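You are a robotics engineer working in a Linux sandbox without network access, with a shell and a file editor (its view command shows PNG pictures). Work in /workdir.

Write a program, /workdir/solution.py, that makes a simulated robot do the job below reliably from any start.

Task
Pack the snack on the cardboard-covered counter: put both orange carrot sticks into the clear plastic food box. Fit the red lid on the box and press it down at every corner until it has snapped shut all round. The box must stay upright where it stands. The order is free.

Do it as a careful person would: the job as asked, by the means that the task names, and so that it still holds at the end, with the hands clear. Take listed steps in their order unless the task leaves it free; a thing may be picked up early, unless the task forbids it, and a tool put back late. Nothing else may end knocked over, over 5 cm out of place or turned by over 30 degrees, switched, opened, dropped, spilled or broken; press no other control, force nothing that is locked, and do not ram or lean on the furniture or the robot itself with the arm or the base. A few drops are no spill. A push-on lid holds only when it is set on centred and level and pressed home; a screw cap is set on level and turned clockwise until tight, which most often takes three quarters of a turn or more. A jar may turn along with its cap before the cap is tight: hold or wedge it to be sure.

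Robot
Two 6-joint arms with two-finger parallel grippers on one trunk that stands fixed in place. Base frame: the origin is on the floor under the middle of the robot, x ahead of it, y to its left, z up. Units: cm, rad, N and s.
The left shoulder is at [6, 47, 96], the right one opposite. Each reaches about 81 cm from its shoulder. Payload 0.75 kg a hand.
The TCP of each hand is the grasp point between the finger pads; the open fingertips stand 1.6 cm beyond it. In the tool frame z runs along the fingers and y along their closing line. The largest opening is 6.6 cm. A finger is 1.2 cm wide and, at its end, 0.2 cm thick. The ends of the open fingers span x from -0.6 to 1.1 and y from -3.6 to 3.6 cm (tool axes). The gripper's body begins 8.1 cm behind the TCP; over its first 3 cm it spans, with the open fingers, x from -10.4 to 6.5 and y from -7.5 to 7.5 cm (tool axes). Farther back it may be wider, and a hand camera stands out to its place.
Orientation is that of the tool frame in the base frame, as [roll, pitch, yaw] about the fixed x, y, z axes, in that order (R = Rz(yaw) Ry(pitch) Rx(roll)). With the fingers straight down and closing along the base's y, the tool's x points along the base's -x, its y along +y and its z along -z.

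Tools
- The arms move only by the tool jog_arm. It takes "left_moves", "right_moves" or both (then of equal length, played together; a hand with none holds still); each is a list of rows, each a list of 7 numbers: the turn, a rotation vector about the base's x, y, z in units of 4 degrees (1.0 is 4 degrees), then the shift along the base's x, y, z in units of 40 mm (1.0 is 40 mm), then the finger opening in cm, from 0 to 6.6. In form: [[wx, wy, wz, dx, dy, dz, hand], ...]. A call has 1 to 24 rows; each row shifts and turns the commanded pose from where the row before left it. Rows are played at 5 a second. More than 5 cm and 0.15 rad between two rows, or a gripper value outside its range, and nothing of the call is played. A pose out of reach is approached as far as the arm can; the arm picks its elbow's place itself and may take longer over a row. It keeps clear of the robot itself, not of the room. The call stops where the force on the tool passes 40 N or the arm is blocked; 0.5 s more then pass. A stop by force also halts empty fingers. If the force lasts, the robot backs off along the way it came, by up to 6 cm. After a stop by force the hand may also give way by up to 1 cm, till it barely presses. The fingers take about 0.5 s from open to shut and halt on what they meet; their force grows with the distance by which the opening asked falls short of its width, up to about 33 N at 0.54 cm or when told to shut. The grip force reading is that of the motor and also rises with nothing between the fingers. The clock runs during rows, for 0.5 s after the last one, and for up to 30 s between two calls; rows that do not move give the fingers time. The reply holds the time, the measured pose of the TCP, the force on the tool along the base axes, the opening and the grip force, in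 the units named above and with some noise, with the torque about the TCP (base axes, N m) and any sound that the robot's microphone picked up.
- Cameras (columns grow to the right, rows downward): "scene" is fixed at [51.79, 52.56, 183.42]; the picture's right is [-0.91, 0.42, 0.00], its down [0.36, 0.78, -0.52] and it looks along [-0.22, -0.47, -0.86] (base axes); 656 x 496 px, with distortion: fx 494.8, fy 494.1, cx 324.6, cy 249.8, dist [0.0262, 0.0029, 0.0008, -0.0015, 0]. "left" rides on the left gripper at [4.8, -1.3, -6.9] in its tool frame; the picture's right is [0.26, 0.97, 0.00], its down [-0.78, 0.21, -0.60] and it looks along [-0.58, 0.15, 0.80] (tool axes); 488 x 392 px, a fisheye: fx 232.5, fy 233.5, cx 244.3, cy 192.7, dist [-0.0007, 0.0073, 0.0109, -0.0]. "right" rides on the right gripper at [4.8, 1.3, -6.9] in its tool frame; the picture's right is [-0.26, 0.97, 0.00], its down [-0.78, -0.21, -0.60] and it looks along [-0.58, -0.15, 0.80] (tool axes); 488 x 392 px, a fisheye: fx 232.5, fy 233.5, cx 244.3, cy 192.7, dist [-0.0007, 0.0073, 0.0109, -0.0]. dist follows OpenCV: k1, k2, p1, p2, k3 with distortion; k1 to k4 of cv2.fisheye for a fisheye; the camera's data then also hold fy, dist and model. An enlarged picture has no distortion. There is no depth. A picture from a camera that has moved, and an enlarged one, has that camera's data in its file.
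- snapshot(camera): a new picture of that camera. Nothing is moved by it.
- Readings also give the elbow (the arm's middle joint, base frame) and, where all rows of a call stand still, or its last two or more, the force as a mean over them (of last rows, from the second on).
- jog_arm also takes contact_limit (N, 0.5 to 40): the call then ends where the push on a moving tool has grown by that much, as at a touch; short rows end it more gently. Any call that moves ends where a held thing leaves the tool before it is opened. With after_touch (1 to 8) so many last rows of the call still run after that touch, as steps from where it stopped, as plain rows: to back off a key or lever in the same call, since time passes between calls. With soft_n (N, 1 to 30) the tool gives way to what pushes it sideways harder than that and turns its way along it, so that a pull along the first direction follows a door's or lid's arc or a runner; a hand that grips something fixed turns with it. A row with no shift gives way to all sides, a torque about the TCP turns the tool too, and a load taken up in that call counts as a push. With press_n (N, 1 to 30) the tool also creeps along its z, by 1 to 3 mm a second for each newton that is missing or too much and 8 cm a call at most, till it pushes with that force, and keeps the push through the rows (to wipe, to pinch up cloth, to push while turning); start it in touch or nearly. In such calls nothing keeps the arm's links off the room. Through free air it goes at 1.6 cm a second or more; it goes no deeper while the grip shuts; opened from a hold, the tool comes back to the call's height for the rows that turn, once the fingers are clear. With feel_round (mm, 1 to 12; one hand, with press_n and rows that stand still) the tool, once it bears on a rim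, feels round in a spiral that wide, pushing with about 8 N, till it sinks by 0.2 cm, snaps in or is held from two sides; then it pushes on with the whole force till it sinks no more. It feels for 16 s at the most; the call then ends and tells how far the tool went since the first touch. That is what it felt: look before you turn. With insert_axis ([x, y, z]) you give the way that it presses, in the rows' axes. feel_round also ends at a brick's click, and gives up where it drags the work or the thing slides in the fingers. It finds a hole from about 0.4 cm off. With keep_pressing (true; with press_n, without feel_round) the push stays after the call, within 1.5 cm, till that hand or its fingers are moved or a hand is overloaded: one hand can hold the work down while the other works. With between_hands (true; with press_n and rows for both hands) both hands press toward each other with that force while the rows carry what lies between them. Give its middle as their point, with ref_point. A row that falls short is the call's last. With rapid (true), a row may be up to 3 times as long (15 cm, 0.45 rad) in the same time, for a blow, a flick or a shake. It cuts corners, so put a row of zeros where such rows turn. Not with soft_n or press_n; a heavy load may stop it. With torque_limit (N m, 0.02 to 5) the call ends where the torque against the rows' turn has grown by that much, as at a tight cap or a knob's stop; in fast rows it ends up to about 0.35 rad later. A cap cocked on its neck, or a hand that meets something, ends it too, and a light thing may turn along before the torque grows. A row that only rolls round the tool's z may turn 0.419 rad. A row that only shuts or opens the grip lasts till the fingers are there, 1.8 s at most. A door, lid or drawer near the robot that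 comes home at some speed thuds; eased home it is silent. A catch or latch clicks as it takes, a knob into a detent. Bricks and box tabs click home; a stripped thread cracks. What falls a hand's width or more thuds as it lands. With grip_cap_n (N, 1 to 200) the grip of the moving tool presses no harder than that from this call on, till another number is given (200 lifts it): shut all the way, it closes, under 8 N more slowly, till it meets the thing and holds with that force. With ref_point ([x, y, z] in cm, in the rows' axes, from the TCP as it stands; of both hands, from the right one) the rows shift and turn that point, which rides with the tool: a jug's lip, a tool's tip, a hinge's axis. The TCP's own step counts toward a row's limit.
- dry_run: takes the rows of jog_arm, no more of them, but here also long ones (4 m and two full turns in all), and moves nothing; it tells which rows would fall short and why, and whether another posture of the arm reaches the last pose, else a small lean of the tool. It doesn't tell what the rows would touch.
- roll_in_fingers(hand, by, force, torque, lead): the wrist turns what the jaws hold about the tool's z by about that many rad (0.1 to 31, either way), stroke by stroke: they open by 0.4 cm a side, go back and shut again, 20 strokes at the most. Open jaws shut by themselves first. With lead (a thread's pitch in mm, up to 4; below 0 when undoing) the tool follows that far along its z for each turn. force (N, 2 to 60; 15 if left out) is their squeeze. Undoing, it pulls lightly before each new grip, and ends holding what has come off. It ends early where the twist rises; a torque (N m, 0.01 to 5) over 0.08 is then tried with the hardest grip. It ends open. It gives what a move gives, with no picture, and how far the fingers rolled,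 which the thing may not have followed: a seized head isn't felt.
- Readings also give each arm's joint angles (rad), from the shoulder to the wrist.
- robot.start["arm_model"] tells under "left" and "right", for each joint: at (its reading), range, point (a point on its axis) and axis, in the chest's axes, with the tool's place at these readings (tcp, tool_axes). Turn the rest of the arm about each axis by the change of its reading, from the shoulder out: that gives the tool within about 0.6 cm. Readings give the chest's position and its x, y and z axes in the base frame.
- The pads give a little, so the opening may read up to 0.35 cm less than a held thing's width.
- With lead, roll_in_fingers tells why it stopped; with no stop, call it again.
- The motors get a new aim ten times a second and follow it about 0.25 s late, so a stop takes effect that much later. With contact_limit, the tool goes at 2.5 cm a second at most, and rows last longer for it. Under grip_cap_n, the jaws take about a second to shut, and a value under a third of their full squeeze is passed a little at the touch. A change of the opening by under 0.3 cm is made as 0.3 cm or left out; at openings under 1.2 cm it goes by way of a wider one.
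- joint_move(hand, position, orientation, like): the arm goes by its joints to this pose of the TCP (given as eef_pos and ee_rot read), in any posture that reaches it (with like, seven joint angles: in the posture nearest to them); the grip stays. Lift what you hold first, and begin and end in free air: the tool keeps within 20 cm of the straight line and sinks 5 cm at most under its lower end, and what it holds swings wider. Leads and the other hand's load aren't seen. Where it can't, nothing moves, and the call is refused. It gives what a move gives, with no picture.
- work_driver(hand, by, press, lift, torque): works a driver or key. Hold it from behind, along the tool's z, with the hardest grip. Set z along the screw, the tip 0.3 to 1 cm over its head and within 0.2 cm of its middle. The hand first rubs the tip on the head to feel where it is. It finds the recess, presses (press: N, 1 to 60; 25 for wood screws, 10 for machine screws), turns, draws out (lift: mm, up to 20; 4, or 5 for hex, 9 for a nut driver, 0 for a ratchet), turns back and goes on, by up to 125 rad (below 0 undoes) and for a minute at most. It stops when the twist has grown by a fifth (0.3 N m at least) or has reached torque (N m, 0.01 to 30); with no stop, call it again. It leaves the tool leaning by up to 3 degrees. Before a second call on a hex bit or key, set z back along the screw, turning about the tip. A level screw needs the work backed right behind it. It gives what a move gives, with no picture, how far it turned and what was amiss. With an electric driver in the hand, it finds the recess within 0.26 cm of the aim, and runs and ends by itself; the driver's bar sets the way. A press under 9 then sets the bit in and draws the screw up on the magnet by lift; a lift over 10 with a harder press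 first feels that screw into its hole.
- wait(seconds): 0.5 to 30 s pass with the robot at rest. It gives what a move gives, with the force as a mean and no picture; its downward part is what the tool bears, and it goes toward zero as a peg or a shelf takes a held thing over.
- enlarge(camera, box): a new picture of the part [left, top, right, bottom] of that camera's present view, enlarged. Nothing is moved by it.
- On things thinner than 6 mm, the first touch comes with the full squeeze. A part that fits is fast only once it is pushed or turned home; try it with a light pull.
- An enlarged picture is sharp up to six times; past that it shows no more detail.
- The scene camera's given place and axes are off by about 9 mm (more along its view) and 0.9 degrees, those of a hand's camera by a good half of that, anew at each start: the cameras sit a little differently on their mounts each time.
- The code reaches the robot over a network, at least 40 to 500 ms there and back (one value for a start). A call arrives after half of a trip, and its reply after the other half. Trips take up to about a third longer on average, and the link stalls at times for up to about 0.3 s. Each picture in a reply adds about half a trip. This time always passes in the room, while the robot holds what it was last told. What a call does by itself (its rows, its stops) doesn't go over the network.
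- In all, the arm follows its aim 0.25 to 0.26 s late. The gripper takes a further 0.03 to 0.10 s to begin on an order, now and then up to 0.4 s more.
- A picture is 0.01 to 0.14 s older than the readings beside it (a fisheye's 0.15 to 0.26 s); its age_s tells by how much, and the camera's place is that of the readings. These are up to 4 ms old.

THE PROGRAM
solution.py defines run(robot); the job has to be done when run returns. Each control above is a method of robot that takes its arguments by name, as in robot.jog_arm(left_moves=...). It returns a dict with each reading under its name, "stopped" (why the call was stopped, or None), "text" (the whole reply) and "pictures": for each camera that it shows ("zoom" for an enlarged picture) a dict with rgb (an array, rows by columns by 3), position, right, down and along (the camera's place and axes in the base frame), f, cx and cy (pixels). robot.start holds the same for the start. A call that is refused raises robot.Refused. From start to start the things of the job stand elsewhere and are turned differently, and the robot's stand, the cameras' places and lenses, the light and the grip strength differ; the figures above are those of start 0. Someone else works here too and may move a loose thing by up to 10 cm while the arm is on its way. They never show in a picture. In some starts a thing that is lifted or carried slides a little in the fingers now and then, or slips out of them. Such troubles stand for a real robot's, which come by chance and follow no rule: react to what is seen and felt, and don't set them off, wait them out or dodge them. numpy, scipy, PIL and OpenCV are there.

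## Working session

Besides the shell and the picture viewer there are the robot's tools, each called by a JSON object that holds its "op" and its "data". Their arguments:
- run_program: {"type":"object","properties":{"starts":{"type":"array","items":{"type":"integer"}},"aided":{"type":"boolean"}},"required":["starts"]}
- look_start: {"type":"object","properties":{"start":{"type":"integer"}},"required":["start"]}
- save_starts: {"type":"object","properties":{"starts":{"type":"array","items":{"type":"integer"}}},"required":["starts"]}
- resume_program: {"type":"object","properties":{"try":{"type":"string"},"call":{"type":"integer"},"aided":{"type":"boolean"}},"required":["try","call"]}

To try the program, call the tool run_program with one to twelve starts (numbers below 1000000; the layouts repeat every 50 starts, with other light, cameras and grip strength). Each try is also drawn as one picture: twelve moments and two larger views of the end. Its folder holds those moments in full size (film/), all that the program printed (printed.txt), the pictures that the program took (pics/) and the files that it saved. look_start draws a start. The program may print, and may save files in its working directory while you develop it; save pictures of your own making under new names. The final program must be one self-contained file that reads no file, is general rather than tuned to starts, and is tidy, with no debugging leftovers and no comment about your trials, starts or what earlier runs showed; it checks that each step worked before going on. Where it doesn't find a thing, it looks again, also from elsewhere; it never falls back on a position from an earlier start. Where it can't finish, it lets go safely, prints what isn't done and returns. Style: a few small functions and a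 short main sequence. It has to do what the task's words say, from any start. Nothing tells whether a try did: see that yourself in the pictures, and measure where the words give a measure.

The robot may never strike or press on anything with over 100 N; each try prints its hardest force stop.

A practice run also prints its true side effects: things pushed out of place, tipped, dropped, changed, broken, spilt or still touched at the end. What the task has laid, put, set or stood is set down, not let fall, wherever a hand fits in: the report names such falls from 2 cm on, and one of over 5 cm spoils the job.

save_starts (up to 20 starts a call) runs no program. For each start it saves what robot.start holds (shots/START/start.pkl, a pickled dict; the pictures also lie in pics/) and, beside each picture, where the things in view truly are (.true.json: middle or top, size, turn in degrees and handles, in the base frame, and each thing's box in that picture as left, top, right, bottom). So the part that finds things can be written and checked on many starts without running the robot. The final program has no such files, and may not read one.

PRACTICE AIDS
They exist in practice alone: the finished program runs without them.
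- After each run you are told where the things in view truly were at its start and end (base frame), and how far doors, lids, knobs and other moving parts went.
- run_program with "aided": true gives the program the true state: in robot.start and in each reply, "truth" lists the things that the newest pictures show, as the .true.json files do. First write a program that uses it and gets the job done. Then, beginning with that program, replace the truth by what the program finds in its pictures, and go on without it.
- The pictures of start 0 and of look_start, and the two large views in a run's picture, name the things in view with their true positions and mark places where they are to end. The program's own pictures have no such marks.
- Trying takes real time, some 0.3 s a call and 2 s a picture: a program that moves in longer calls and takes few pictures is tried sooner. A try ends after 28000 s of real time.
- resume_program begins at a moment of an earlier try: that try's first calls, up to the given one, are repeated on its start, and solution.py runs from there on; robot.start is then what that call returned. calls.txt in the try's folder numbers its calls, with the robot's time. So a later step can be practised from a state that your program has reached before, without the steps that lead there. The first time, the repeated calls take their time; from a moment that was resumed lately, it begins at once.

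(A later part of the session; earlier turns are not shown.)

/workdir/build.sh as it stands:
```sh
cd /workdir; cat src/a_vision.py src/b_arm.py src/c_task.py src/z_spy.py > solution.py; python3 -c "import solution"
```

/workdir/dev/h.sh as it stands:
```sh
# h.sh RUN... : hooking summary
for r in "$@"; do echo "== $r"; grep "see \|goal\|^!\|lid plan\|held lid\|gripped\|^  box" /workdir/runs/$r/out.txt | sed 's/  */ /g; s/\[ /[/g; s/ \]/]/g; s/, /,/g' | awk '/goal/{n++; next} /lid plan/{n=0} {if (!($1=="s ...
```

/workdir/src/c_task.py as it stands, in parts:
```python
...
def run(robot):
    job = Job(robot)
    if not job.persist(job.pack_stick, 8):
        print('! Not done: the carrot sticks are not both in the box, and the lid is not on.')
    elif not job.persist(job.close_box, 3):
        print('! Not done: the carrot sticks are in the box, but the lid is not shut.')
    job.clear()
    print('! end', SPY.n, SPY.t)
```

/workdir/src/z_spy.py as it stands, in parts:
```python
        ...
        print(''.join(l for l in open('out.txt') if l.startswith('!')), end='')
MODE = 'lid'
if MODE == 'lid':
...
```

{"op": "run_program", "data": {"starts": [0,1,8,9,16,20,27,33], "aided": true}}

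```text
start 0: the program ran to its end; ended at 145 s after 74 calls; force stops 0; side effects: none; picture: runs/025_start0/film.png
truly, at the start (base frame, cm): carrot stick middle [54.4, 26.8, 92.0], turned 124.0 degrees; food box middle [46.7, 11.0, 94.5], turned -11.0 degrees; carrot stick middle [44.8, 39.0, 92.0], turned -25.0 degrees; countertop sample middle [48.0, -58.5, 94.5], turned -90.0 degrees; countertop sample middle [48.0, -58.6, 92.5], turned -92.0 degrees; countertop sample middle [48.1, -71.1, 94.5], turned -90.0 degrees; countertop sample middle [48.1, -71.2, 92.5], turned -87.0 degrees; lid middle [41.0, -17.0, 93.3], turned -90.0 degrees; battery pack middle [61.9, 11.0, 94.1], turned -90.0 degrees; outer right hinge screw middle [64.7, 23.6, 94.6], slid to 0.0 (shut 0.0, open 1.2)
truly, at the end (base frame, cm): carrot stick middle [54.4, 26.8, 92.0], turned 124.0 degrees; food box middle [47.3, 10.2, 94.5], turned -12.0 degrees; carrot stick middle [44.8, 39.0, 92.0], turned -25.0 degrees; countertop sample middle [48.0, -58.5, 94.5], turned -90.0 degrees; countertop sample middle [48.0, -58.6, 92.5], turned -92.0 degrees; countertop sample middle [48.1, -71.1, 94.5], turned -90.0 degrees; countertop sample middle [48.1, -71.2, 92.5], turned -87.0 degrees
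truly, parts that move: outer right hinge screw slides from 0 (shut) to 12 (open) mm: 0 at the start, 0 to 0 on the way, 0 at the end; inner right hinge screw slides from 0 (shut) to 12 (open) mm: 0 at the start, 0 to 0 on the way, 0 at the end; right door hinge slides from 0 (shut) to 8 (open) mm: -0 at the start, -0 to -0 on the way, -0 at the end; cordless driver trigger slides from 0 (shut) to 8 (open) mm: -0 at the start, -0 to -0 on the way, -0 at the end; driver bit turns from 0 (shut) to 360 (open) degrees: -0 at the start, -0 to -0 on the way, -0 at the end; driver direction switch turns from 0 (shut) to 50 (open) degrees: 0 at the start, 0 to 0 on the way, 0 at the end; inner left hinge screw slides from 0 (shut) to 12 (open) mm: 0 at the start, 0 to 0 on the way, 0 at the end; left door hinge slides from 0 (shut) to 8 (open) mm: -0 at the start, -0 to -0 on the way, -0 at the end
! snapped True true [0.  0.  0.7] 0 tilt 0
! end 74 144.5

start 1: the program ran to its end; ended at 151 s after 85 calls; force stops 0; side effects: none; picture: runs/025_start1/film.png
truly, at the start (base frame, cm): carrot stick middle [46.5, 24.6, 92.0], turned -7.0 degrees; food box middle [41.2, -4.4, 94.5], turned -169.0 degrees; carrot stick middle [39.8, 17.6, 92.0], turned 127.0 degrees; lid middle [36.0, -27.0, 93.3], turned -90.0 degrees; battery pack middle [56.9, 1.0, 94.1], turned -90.0 degrees; outer right hinge screw middle [59.7, 13.6, 94.6], slid to 0.0 (shut 0.0, open 1.2); inner right hinge screw middle [59.7, 18.4, 94.6], slid to 0.0 (shut 0.0, open 1.2); right door hinge middle [61.8, 16.0, 93.8], slid to -0.0 (shut 0.0, open 0.8)
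truly, at the end (base frame, cm): carrot stick middle [46.5, 24.6, 92.0], turned -7.0 degrees; food box middle [41.6, -4.9, 94.5], turned -168.0 degrees; carrot stick middle [39.8, 17.6, 92.0], turned 127.0 degrees; countertop sample middle [43.0, -68.5, 94.5], turned -90.0 degrees; countertop sample middle [42.9, -68.6, 92.5], turned -93.0 degrees
truly, parts that move: outer right hinge screw slides from 0 (shut) to 12 (open) mm: 0 at the start, 0 to 0 on the way, 0 at the end; inner right hinge screw slides from 0 (shut) to 12 (open) mm: 0 at the start, 0 to 0 on the way, 0 at the end; right door hinge slides from 0 (shut) to 8 (open) mm: -0 at the start, -0 to -0 on the way, -0 at the end; cordless driver trigger slides from 0 (shut) to 8 (open) mm: -0 at the start, -0 to -0 on the way, -0 at the end; driver bit turns from 0 (shut) to 360 (open) degrees: -0 at the start, -0 to -0 on the way, -0 at the end; driver direction switch turns from 0 (shut) to 50 (open) degrees: 0 at the start, 0 to 0 on the way, 0 at the end; suction lifter pump slides from 0 (shut) to 12 (open) mm: -0 at the start, -0 to -0 on the way, -0 at the end; left door hinge slides from 0 (shut) to 8 (open) mm: -0 at the start, -0 to -0 on the way, -0 at the end
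! snapped True true [0.  0.  0.7] 0 tilt 0
! end 85 151.3

start 8: the program ran to its end; ended at 186 s after 87 calls; force stops 0; side effects: none; picture: runs/025_start8/film.png
truly, at the start (base frame, cm): carrot stick middle [43.1, 30.5, 92.0], turned -96.0 degrees; food box middle [37.7, 1.9, 94.5], turned -136.0 degrees; carrot stick middle [26.9, 31.1, 92.0], turned 132.0 degrees; countertop sample middle [38.0, -58.5, 94.5], turned -90.0 degrees; countertop sample middle [38.0, -58.6, 92.5], turned -92.0 degrees; battery pack middle [51.9, 11.0, 94.1], turned -90.0 degrees; countertop sample middle [38.1, -71.1, 94.5], turned -90.0 degrees; outer right hinge screw middle [54.7, 23.6, 94.6], slid to 0.0 (shut 0.0, open 1.2); countertop sample middle [38.1, -71.2, 92.5], turned -87.0 degrees; inner right hinge screw middle [54.7, 28.4, 94.6], slid to 0.0 (shut 0.0, open 1.2); right door hinge middle [56.8, 26.0, 93.8], slid to -0.0 (shut 0.0, open 0.8); lid middle [31.0, -17.0, 93.3], turned -90.0 degrees; quartz offcut middle [62.0, -49.0, 92.5], turned -87.0 degrees; cordless driver trigger middle [63.1, 8.2, 94.1], slid to -0.0 (shut 0.0, open 0.8); countertop sample middle [38.1, -83.3, 94.5], turned -92.0 degrees; cordless driver middle [62.2, 9.3, 94.1], turned -90.0 degrees
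truly, at the end (base frame, cm): carrot stick middle [43.1, 30.5, 92.0], turned -96.0 degrees; food box middle [38.8, 1.3, 94.5], turned -139.0 degrees; carrot stick middle [26.9, 31.1, 92.0], turned 132.0 degrees; countertop sample middle [38.0, -58.5, 94.5], turned -90.0 degrees; countertop sample middle [38.0, -58.6, 92.5], turned -92.0 degrees; countertop sample middle [38.1, -71.1, 94.5], turned -90.0 degrees; countertop sample middle [38.1, -71.2, 92.5], turned -87.0 degrees; inner right hinge screw middle [54.7, 28.4, 94.6], slid to 0.0 (shut 0.0, open 1.2)
truly, parts that move: outer right hinge screw slides from 0 (shut) to 12 (open) mm: 0 at the start, 0 to 0 on the way, 0 at the end; inner right hinge screw slides from 0 (shut) to 12 (open) mm: 0 at the start, 0 to 0 on the way, 0 at the end; right door hinge slides from 0 (shut) to 8 (open) mm: -0 at the start, -0 to -0 on the way, -0 at the end; cordless driver trigger slides from 0 (shut) to 8 (open) mm: -0 at the start, -0 to -0 on the way, -0 at the end; left door hinge slides from 0 (shut) to 8 (open) mm: -0 at the start, -0 to -0 on the way, -0 at the end; driver bit turns from 0 (shut) to 360 (open) degrees: -0 at the start, -0 to -0 on the way, -0 at the end; driver direction switch turns from 0 (shut) to 50 (open) degrees: 0 at the start, 0 to 0 on the way, 0 at the end; suction lifter pump slides from 0 (shut) to 12 (open) mm: -0 at the start, -0 to -0 on the way, -0 at the end
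! snapped True true [0.  0.  0.7] 0 tilt 0
! end 87 186.0

start 9: the program ran to its end; ended at 163 s after 76 calls; force stops 0; side effects: none; picture: runs/025_start9/film.png
truly, at the start (base frame, cm): carrot stick middle [45.3, 17.6, 92.0], turned -89.0 degrees; food box middle [37.8, 2.3, 94.5], turned 20.0 degrees; carrot stick middle [36.6, 16.6, 92.0], turned -153.0 degrees; lid middle [36.0, -22.0, 93.3], turned -90.0 degrees; battery pack middle [56.9, 6.0, 94.1], turned -90.0 degrees; outer right hinge screw middle [59.7, 18.6, 94.6], slid to 0.0 (shut 0.0, open 1.2); inner right hinge screw middle [59.7, 23.4, 94.6], slid to 0.0 (shut 0.0, open 1.2); right door hinge middle [61.8, 21.0, 93.8], slid to -0.0 (shut 0.0, open 0.8)
truly, at the end (base frame, cm): carrot stick middle [45.3, 17.6, 92.0], turned -89.0 degrees; food box middle [38.5, 2.0, 94.5], turned 20.0 degrees; carrot stick middle [36.6, 16.6, 92.0], turned -153.0 degrees; countertop sample middle [43.0, -63.5, 94.5], turned -90.0 degrees; countertop sample middle [42.9, -63.6, 92.5], turned -93.0 degrees; countertop sample middle [43.1, -76.1, 94.5], turned -90.0 degrees; countertop sample middle [43.0, -76.2, 92.5], turned -87.0 degrees
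truly, parts that move: outer right hinge screw slides from 0 (shut) to 12 (open) mm: 0 at the start, 0 to 0 on the way, 0 at the end; inner right hinge screw slides from 0 (shut) to 12 (open) mm: 0 at the start, 0 to 0 on the way, 0 at the end; right door hinge slides from 0 (shut) to 8 (open) mm: -0 at the start, -0 to -0 on the way, -0 at the end; cordless driver trigger slides from 0 (shut) to 8 (open) mm: -0 at the start, -0 to -0 on the way, -0 at the end; driver bit turns from 0 (shut) to 360 (open) degrees: -0 at the start, -0 to -0 on the way, -0 at the end; suction lifter pump slides from 0 (shut) to 12 (open) mm: -0 at the start, -0 to -0 on the way, -0 at the end; driver direction switch turns from 0 (shut) to 50 (open) degrees: 0 at the start, 0 to 0 on the way, 0 at the end; left door hinge slides from 0 (shut) to 8 (open) mm: -0 at the start, -0 to -0 on the way, -0 at the end
! snapped True true [0.  0.  0.7] 0 tilt 0
! end 76 162.9

start 16: the program ran to its end; ended at 137 s after 76 calls; force stops 0; side effects: none; picture: runs/025_start16/film.png
truly, at the start (base frame, cm): carrot stick middle [41.3, 4.7, 92.0], turned -65.0 degrees; food box middle [33.5, -7.8, 94.5], turned -168.0 degrees; carrot stick middle [35.6, 29.6, 92.0], turned 42.0 degrees; lid middle [31.0, -27.0, 93.3], turned -90.0 degrees; battery pack middle [51.9, 1.0, 94.1], turned -90.0 degrees; right door hinge middle [56.8, 16.0, 93.8], slid to -0.0 (shut 0.0, open 0.8); quartz offcut middle [62.0, -35.0, 92.5], turned -93.0 degrees; cordless driver trigger middle [63.1, -1.8, 94.1], slid to -0.0 (shut 0.0, open 0.8); driver bit middle [67.5, -9.1, 94.1], turned to -0.0 degrees (shut 0.0, open 360.0)
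truly, at the end (base frame, cm): carrot stick middle [41.3, 4.7, 92.0], turned -65.0 degrees; food box middle [34.2, -8.3, 94.5], turned -168.0 degrees; carrot stick middle [35.6, 29.6, 92.0], turned 42.0 degrees; countertop sample middle [38.0, -68.5, 94.5], turned -90.0 degrees; countertop sample middle [37.9, -68.6, 92.5], turned -93.0 degrees; countertop sample middle [38.1, -81.1, 94.5], turned -90.0 degrees; lid middle [34.2, -8.3, 97.4], turned -168.0 degrees; countertop sample middle [38.0, -81.2, 92.5], turned -87.0 degrees
truly, parts that move: right door hinge slides from 0 (shut) to 8 (open) mm: -0 at the start, -0 to -0 on the way, -0 at the end; cordless driver trigger slides from 0 (shut) to 8 (open) mm: -0 at the start, -0 to -0 on the way, -0 at the end; driver bit turns from 0 (shut) to 360 (open) degrees: -0 at the start, -0 to -0 on the way, -0 at the end; left door hinge slides from 0 (shut) to 8 (open) mm: -0 at the start, -0 to -0 on the way, -0 at the end; outer right hinge screw slides from 0 (shut) to 12 (open) mm: 0 at the start, 0 to 0 on the way, 0 at the end; suction lifter pump slides from 0 (shut) to 12 (open) mm: -0 at the start, -0 to -0 on the way, -0 at the end
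! snapped True true [0.  0.  0.7] 0 tilt 0
! end 76 136.7

start 20: the program ran to its end; ended at 140 s after 79 calls; force stops 0; side effects: none; picture: runs/025_start20/film.png
truly, at the start (base frame, cm): carrot stick middle [46.9, 25.9, 92.0], turned -146.0 degrees; food box middle [45.3, 4.3, 94.5], turned -123.0 degrees; carrot stick middle [37.6, 23.6, 92.0], turned -72.0 degrees; lid middle [36.0, -22.0, 93.3], turned -90.0 degrees; battery pack middle [56.9, 6.0, 94.1], turned -90.0 degrees; outer right hinge screw middle [59.7, 18.6, 94.6], slid to 0.0 (shut 0.0, open 1.2); inner right hinge screw middle [59.7, 23.4, 94.6], slid to 0.0 (shut 0.0, open 1.2); right door hinge middle [61.8, 21.0, 93.8], slid to -0.0 (shut 0.0, open 0.8)
truly, at the end (base frame, cm): carrot stick middle [46.9, 25.9, 92.0], turned -146.0 degrees; food box middle [43.5, 5.7, 94.5], turned -118.0 degrees; carrot stick middle [37.6, 23.6, 92.0], turned -72.0 degrees; countertop sample middle [43.0, -63.5, 94.5], turned -90.0 degrees; countertop sample middle [43.0, -63.6, 92.5], turned -92.0 degrees; countertop sample middle [43.1, -76.1, 94.5], turned -90.0 degrees; countertop sample middle [43.1, -76.2, 92.5], turned -87.0 degrees
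truly, parts that move: outer right hinge screw slides from 0 (shut) to 12 (open) mm: 0 at the start, 0 to 0 on the way, 0 at the end; inner right hinge screw slides from 0 (shut) to 12 (open) mm: 0 at the start, 0 to 0 on the way, 0 at the end; right door hinge slides from 0 (shut) to 8 (open) mm: -0 at the start, -0 to -0 on the way, -0 at the end; cordless driver trigger slides from 0 (shut) to 8 (open) mm: -0 at the start, -0 to -0 on the way, -0 at the end; driver bit turns from 0 (shut) to 360 (open) degrees: -0 at the start, -0 to -0 on the way, -0 at the end; driver direction switch turns from 0 (shut) to 50 (open) degrees: 0 at the start, 0 to 0 on the way, 0 at the end; distance meter measure button slides from 0 (shut) to 3 (open) mm: -0 at the start, -0 to -0 on the way, -0 at the end
! snapped True true [0.  0.  0.7] 0 tilt 0
! end 79 139.9

start 27: the program ran to its end; ended at 138 s after 76 calls; force stops 0; side effects: none; picture: runs/025_start27/film.png
truly, at the start (base frame, cm): carrot stick middle [50.7, 9.7, 92.0], turned -35.0 degrees; food box middle [48.0, -3.7, 94.5], turned -95.0 degrees; carrot stick middle [47.3, 24.0, 92.0], turned 85.0 degrees; lid middle [36.0, -27.0, 93.3], turned -90.0 degrees; battery pack middle [56.9, 1.0, 94.1], turned -90.0 degrees; outer right hinge screw middle [59.7, 13.6, 94.6], slid to 0.0 (shut 0.0, open 1.2); inner right hinge screw middle [59.7, 18.4, 94.6], slid to 0.0 (shut 0.0, open 1.2); right door hinge middle [61.8, 16.0, 93.8], slid to -0.0 (shut 0.0, open 0.8)
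truly, at the end (base frame, cm): carrot stick middle [50.7, 9.7, 92.0], turned -35.0 degrees; food box middle [47.1, -3.2, 94.5], turned -96.0 degrees; carrot stick middle [47.3, 24.0, 92.0], turned 85.0 degrees; countertop sample middle [43.0, -68.5, 94.5], turned -90.0 degrees; countertop sample middle [42.9, -68.6, 92.5], turned -93.0 degrees
truly, parts that move: outer right hinge screw slides from 0 (shut) to 12 (open) mm: 0 at the start, 0 to 0 on the way, 0 at the end; inner right hinge screw slides from 0 (shut) to 12 (open) mm: 0 at the start, 0 to 0 on the way, 0 at the end; right door hinge slides from 0 (shut) to 8 (open) mm: -0 at the start, -0 to -0 on the way, -0 at the end; cordless driver trigger slides from 0 (shut) to 8 (open) mm: -0 at the start, -0 to -0 on the way, -0 at the end; driver bit turns from 0 (shut) to 360 (open) degrees: -0 at the start, -0 to -0 on the way, -0 at the end; driver direction switch turns from 0 (shut) to 50 (open) degrees: 0 at the start, 0 to 0 on the way, 0 at the end; left door hinge slides from 0 (shut) to 8 (open) mm: -0 at the start, -0 to -0 on the way, -0 at the end; distance meter measure button slides from 0 (shut) to 3 (open) mm: -0 at the start, -0 to -0 on the way, -0 at the end
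! snapped True true [0.  0.  0.7] 0 tilt 0
! end 76 137.8

start 33: the program ran to its end; ended at 128 s after 76 calls; force stops 0; side effects: none; picture: runs/025_start33/film.png
truly, at the start (base frame, cm): carrot stick middle [34.9, 24.3, 92.0], turned 77.0 degrees; food box middle [48.0, -2.3, 94.5], turned -85.0 degrees; carrot stick middle [45.8, 19.5, 92.0], turned 155.0 degrees; lid middle [36.0, -22.0, 93.3], turned -90.0 degrees; battery pack middle [56.9, 6.0, 94.1], turned -90.0 degrees; outer right hinge screw middle [59.7, 18.6, 94.6], slid to 0.0 (shut 0.0, open 1.2); right door hinge middle [61.8, 21.0, 93.8], slid to -0.0 (shut 0.0, open 0.8)
truly, at the end (base frame, cm): carrot stick middle [34.9, 24.3, 92.0], turned 77.0 degrees; food box middle [47.1, -1.8, 94.5], turned -85.0 degrees; carrot stick middle [45.8, 19.5, 92.0], turned 155.0 degrees; countertop sample middle [43.0, -63.5, 94.5], turned -90.0 degrees; countertop sample middle [42.9, -63.6, 92.5], turned -93.0 degrees; countertop sample middle [43.1, -76.1, 94.5], turned -90.0 degrees; countertop sample middle [43.0, -76.2, 92.5], turned -87.0 degrees
truly, parts that move: outer right hinge screw slides from 0 (shut) to 12 (open) mm: 0 at the start, 0 to 0 on the way, 0 at the end; right door hinge slides from 0 (shut) to 8 (open) mm: -0 at the start, -0 to -0 on the way, -0 at the end; inner left hinge screw slides from 0 (shut) to 12 (open) mm: 0 at the start, 0 to 0 on the way, 0 at the end; outer left hinge screw slides from 0 (shut) to 12 (open) mm: 0 at the start, 0 to 0 on the way, 0 at the end; cordless driver trigger slides from 0 (shut) to 8 (open) mm: -0 at the start, -0 to -0 on the way, -0 at the end; driver bit turns from 0 (shut) to 360 (open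) degrees: -0 at the start, -0 to -0 on the way, -0 at the end; left door hinge slides from 0 (shut) to 8 (open) mm: -0 at the start, -0 to -0 on the way, -0 at the end; inner right hinge screw slides from 0 (shut) to 12 (open) mm: 0 at the start, 0 to 0 on the way, 0 at the end
! snapped True true [-0.   0.   0.7] 0 tilt 0
! end 76 128.4
```

```bash
cd /workdir; for s in 0 1 8 9 16 20 27 33; do sh dev/h.sh 025_start$s | grep -v "gripped\|snapped\|! end\|  box\| box \|held"; done
```

```text
== 025_start0
  lid plan 0 -2 180 [180,180] True
0  see [-0.57 0.53 6. -8.25 -5. -2.18] 0.95 true [-0.27 0.35 5.4] -3 tilt 10 38
3  see [0.11 0.81 2.78 -10.14 -4.97 0.12] 0.94 true [-0.03 0.61 2.5] 1 tilt 12 48
4  see [0.61 0.87 2.08 -9.81 0.05 -0.31] 0.92 true [0.07 0.63 1.8] 0 tilt 10 51
5  see [0.69 -0.25 1.83 -9.56 -0.02 -0.35] 0.92 true [-0.02 0.1 1.5] 0 tilt 10 54
5  see [0.64 -0.64 1.15 0.48 -0.17 -0.38] 0.98 true [-0.1 -0.02 0.9] 0 tilt 0 57
== 025_start1
  lid plan -28 2 0 [0,0] True
0  see [-1.39 0.07 5.64 -12.57 -5.8 0.45] 0.84 true [1.22 -0.03 5.5] 1 tilt 14 37
3  see [0.19 0.73 2.94 -10.23 -5.26 0.23] 0.89 true [0.16 -0.74 2.9] 1 tilt 12 50
4  see [0.45 0.8 1.92 -10.07 0.03 0.33] 0.93 true [0.06 -0.73 1.8] 1 tilt 10 53
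5  see [0.28 -0.31 1.76 -9.21 0.11 0.14] 0.92 true [0.08 -0.12 1.6] 0 tilt 10 56
5  see [0.22 -0.58 1.29 -2.56 -2.63 0.28] 0.96 true [0.08 -0.12 1.2] 0 tilt 4 59
== 025_start8
  lid plan -20 0 180 [0,0] True
0  see [-1.1 1.21 4.27 -20.26 -5.21 1.31] 0.86 true [1.01 -0.97 4.2] 2 tilt 21 42
3  see [0.26 0.62 3.08 -9.96 -5.31 -0.21] 0.93 true [0.07 -0.64 3.] -1 tilt 12 60
4  see [0.4 0.87 1.91 -10.25 0.01 0.69] 0.92 true [0. -0.85 1.8] 0 tilt 11 63
5  see [0.59 -0.19 1.69 -8.85 0.11 -0.37] 0.93 true [-0. -0.14 1.6] -1 tilt 9 66
5  see [0.28 -1.4 0.94 0.12 -0.05 -3.37] 0.98 true [0.01 -0.14 0.9] 0 tilt 0 69
== 025_start9
  lid plan -28 0 0 [0,0] True
0  see [-0.82 0.74 6.03 -12.76 -6.75 0.44] 0.84 true [-0.71 0.68 5.9] 1 tilt 15 42
3  see [0.08 0.74 2.8 -10.5 -4.7 -0.06] 0.89 true [-0.04 0.76 2.7] 0 tilt 12 52
4  see [0.35 0.87 1.9 -10.37 -0.25 0.73] 0.94 true [-0.01 0.85 1.8] 1 tilt 11 55
5  see [0.57 -0.35 1.63 -9.16 0.22 -0.32] 0.95 true [-0.03 0.22 1.5] 0 tilt 10 58
5  see [0.54 -0.67 0.93 0.61 0.22 -0.41] 0.97 true [0. 0. 0.9] 0 tilt 0 61
== 025_start16
  lid plan -20 0 0 [0,0] True
0  see [-0.09 0.16 6.42 -10.61 -6.06 -1.97] 0.94 true [0.02 0.1 6.1] -1 tilt 13 38
3  see [0.07 0.89 3.01 -9.52 -4.39 -0.17] 0.96 true [0.06 -0.63 2.8] 0 tilt 11 51
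4  see [0.55 0.81 1.87 -10.2 0.06 -0.16] 0.95 true [-0.05 -0.71 1.7] 1 tilt 10 54
5  see [0.51 -0.39 1.85 -9.54 0.1 -0.4] 0.96 true [0.08 -0.12 1.6] 1 tilt 10 57
5  see [0.53 -0.73 1.05 -0.07 0.47 -1.14] 0.99 true [-0. 0. 0.9] 0 tilt 0 60
== 025_start20
  lid plan 28 0 180 [180,180] True
0  see [1.29 0.61 6.08 -11.63 8.11 -0.97] 0.94 true [1.17 0.4 6.] -1 tilt 14 41
3  see [-0.13 0.72 3.81 -10.56 5.5 -0.11] 0.93 true [0.12 0.55 3.7] 0 tilt 12 54
4  see [-0.43 0.8 1.86 -9.35 0.45 0.44] 0.91 true [-0.06 0.67 1.5] -1 tilt 9 57
5  see [-0.47 -0.5 1.7 -9.41 0.84 1.12] 0.92 true [-0.01 0.58 1.5] 0 tilt 9 60
5  see [-0.13 -2.19 1.07 -0.15 0.18 5.3] 0.99 true [0.05 -0.09 0.9] 0 tilt 0 63
== 025_start27
  lid plan 0 0 180 [180,180] True
0  see [0.7 0.57 4.26 -12.93 5.26 -2.93] 0.90 true [0.57 0.35 4.1] -3 tilt 14 36
3  see [-0.1 0.81 2.88 -9.92 4.94 -0.03] 0.92 true [0.05 0.61 2.8] 0 tilt 11 48
4  see [-0.64 0.81 2.08 -9.57 0.11 0.25] 0.89 true [-0.05 0.6 1.9] 0 tilt 9 51
5  see [-0.27 -0.24 1.68 -9.26 -0.32 0.02] 0.88 true [0.08 0.21 1.5] 1 tilt 9 54
5  see [-0.28 -0.98 1.02 0.02 0.05 -1.24] 0.97 true [0. 0. 0.9] 0 tilt 0 57
== 025_start33
  lid plan 0 0 180 [180,180] True
0  see [0.39 0.03 5.09 -11.91 8.69 -0.29] 0.85 true [0.08 -0.21 5.1] 0 tilt 14 38
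3  see [-0.17 0.76 2.89 -10.28 4.64 0.2] 0.87 true [0.05 0.5 2.9] -1 tilt 11 49
4  see [-0.5 0.79 1.84 -9.63 -0.07 0.03] 0.84 true [-0.05 0.51 1.9] -1 tilt 9 52
5  see [-0.32 -0.46 1.69 -9.73 -0.1 -0.08] 0.87 true [0.01 0.1 1.8] 0 tilt 9 55
5  see [-0.36 -0.81 0.84 -0.43 0.33 0.07] 0.95 true [-0.01 -0.1 0.9] 0 tilt 0 58
```

```bash
cd /workdir; sed -i "s/^MODE = 'lid'/MODE = 'all'/" src/z_spy.py; sed -i "s/job.persist(job.close_box, 3)/job.persist(job.close_box, 5)/" src/c_task.py; sh build.sh; python3 dev/fake.py 0 | tail -5
```

```text
! sticks seen 0.00 0 6.700000000000003
! sticks seen 1.00 1 42.00000000000004
! sticks seen 2.00 2 67.40000000000029
! end 186 172.79999999999922
 4.247594356536865
```

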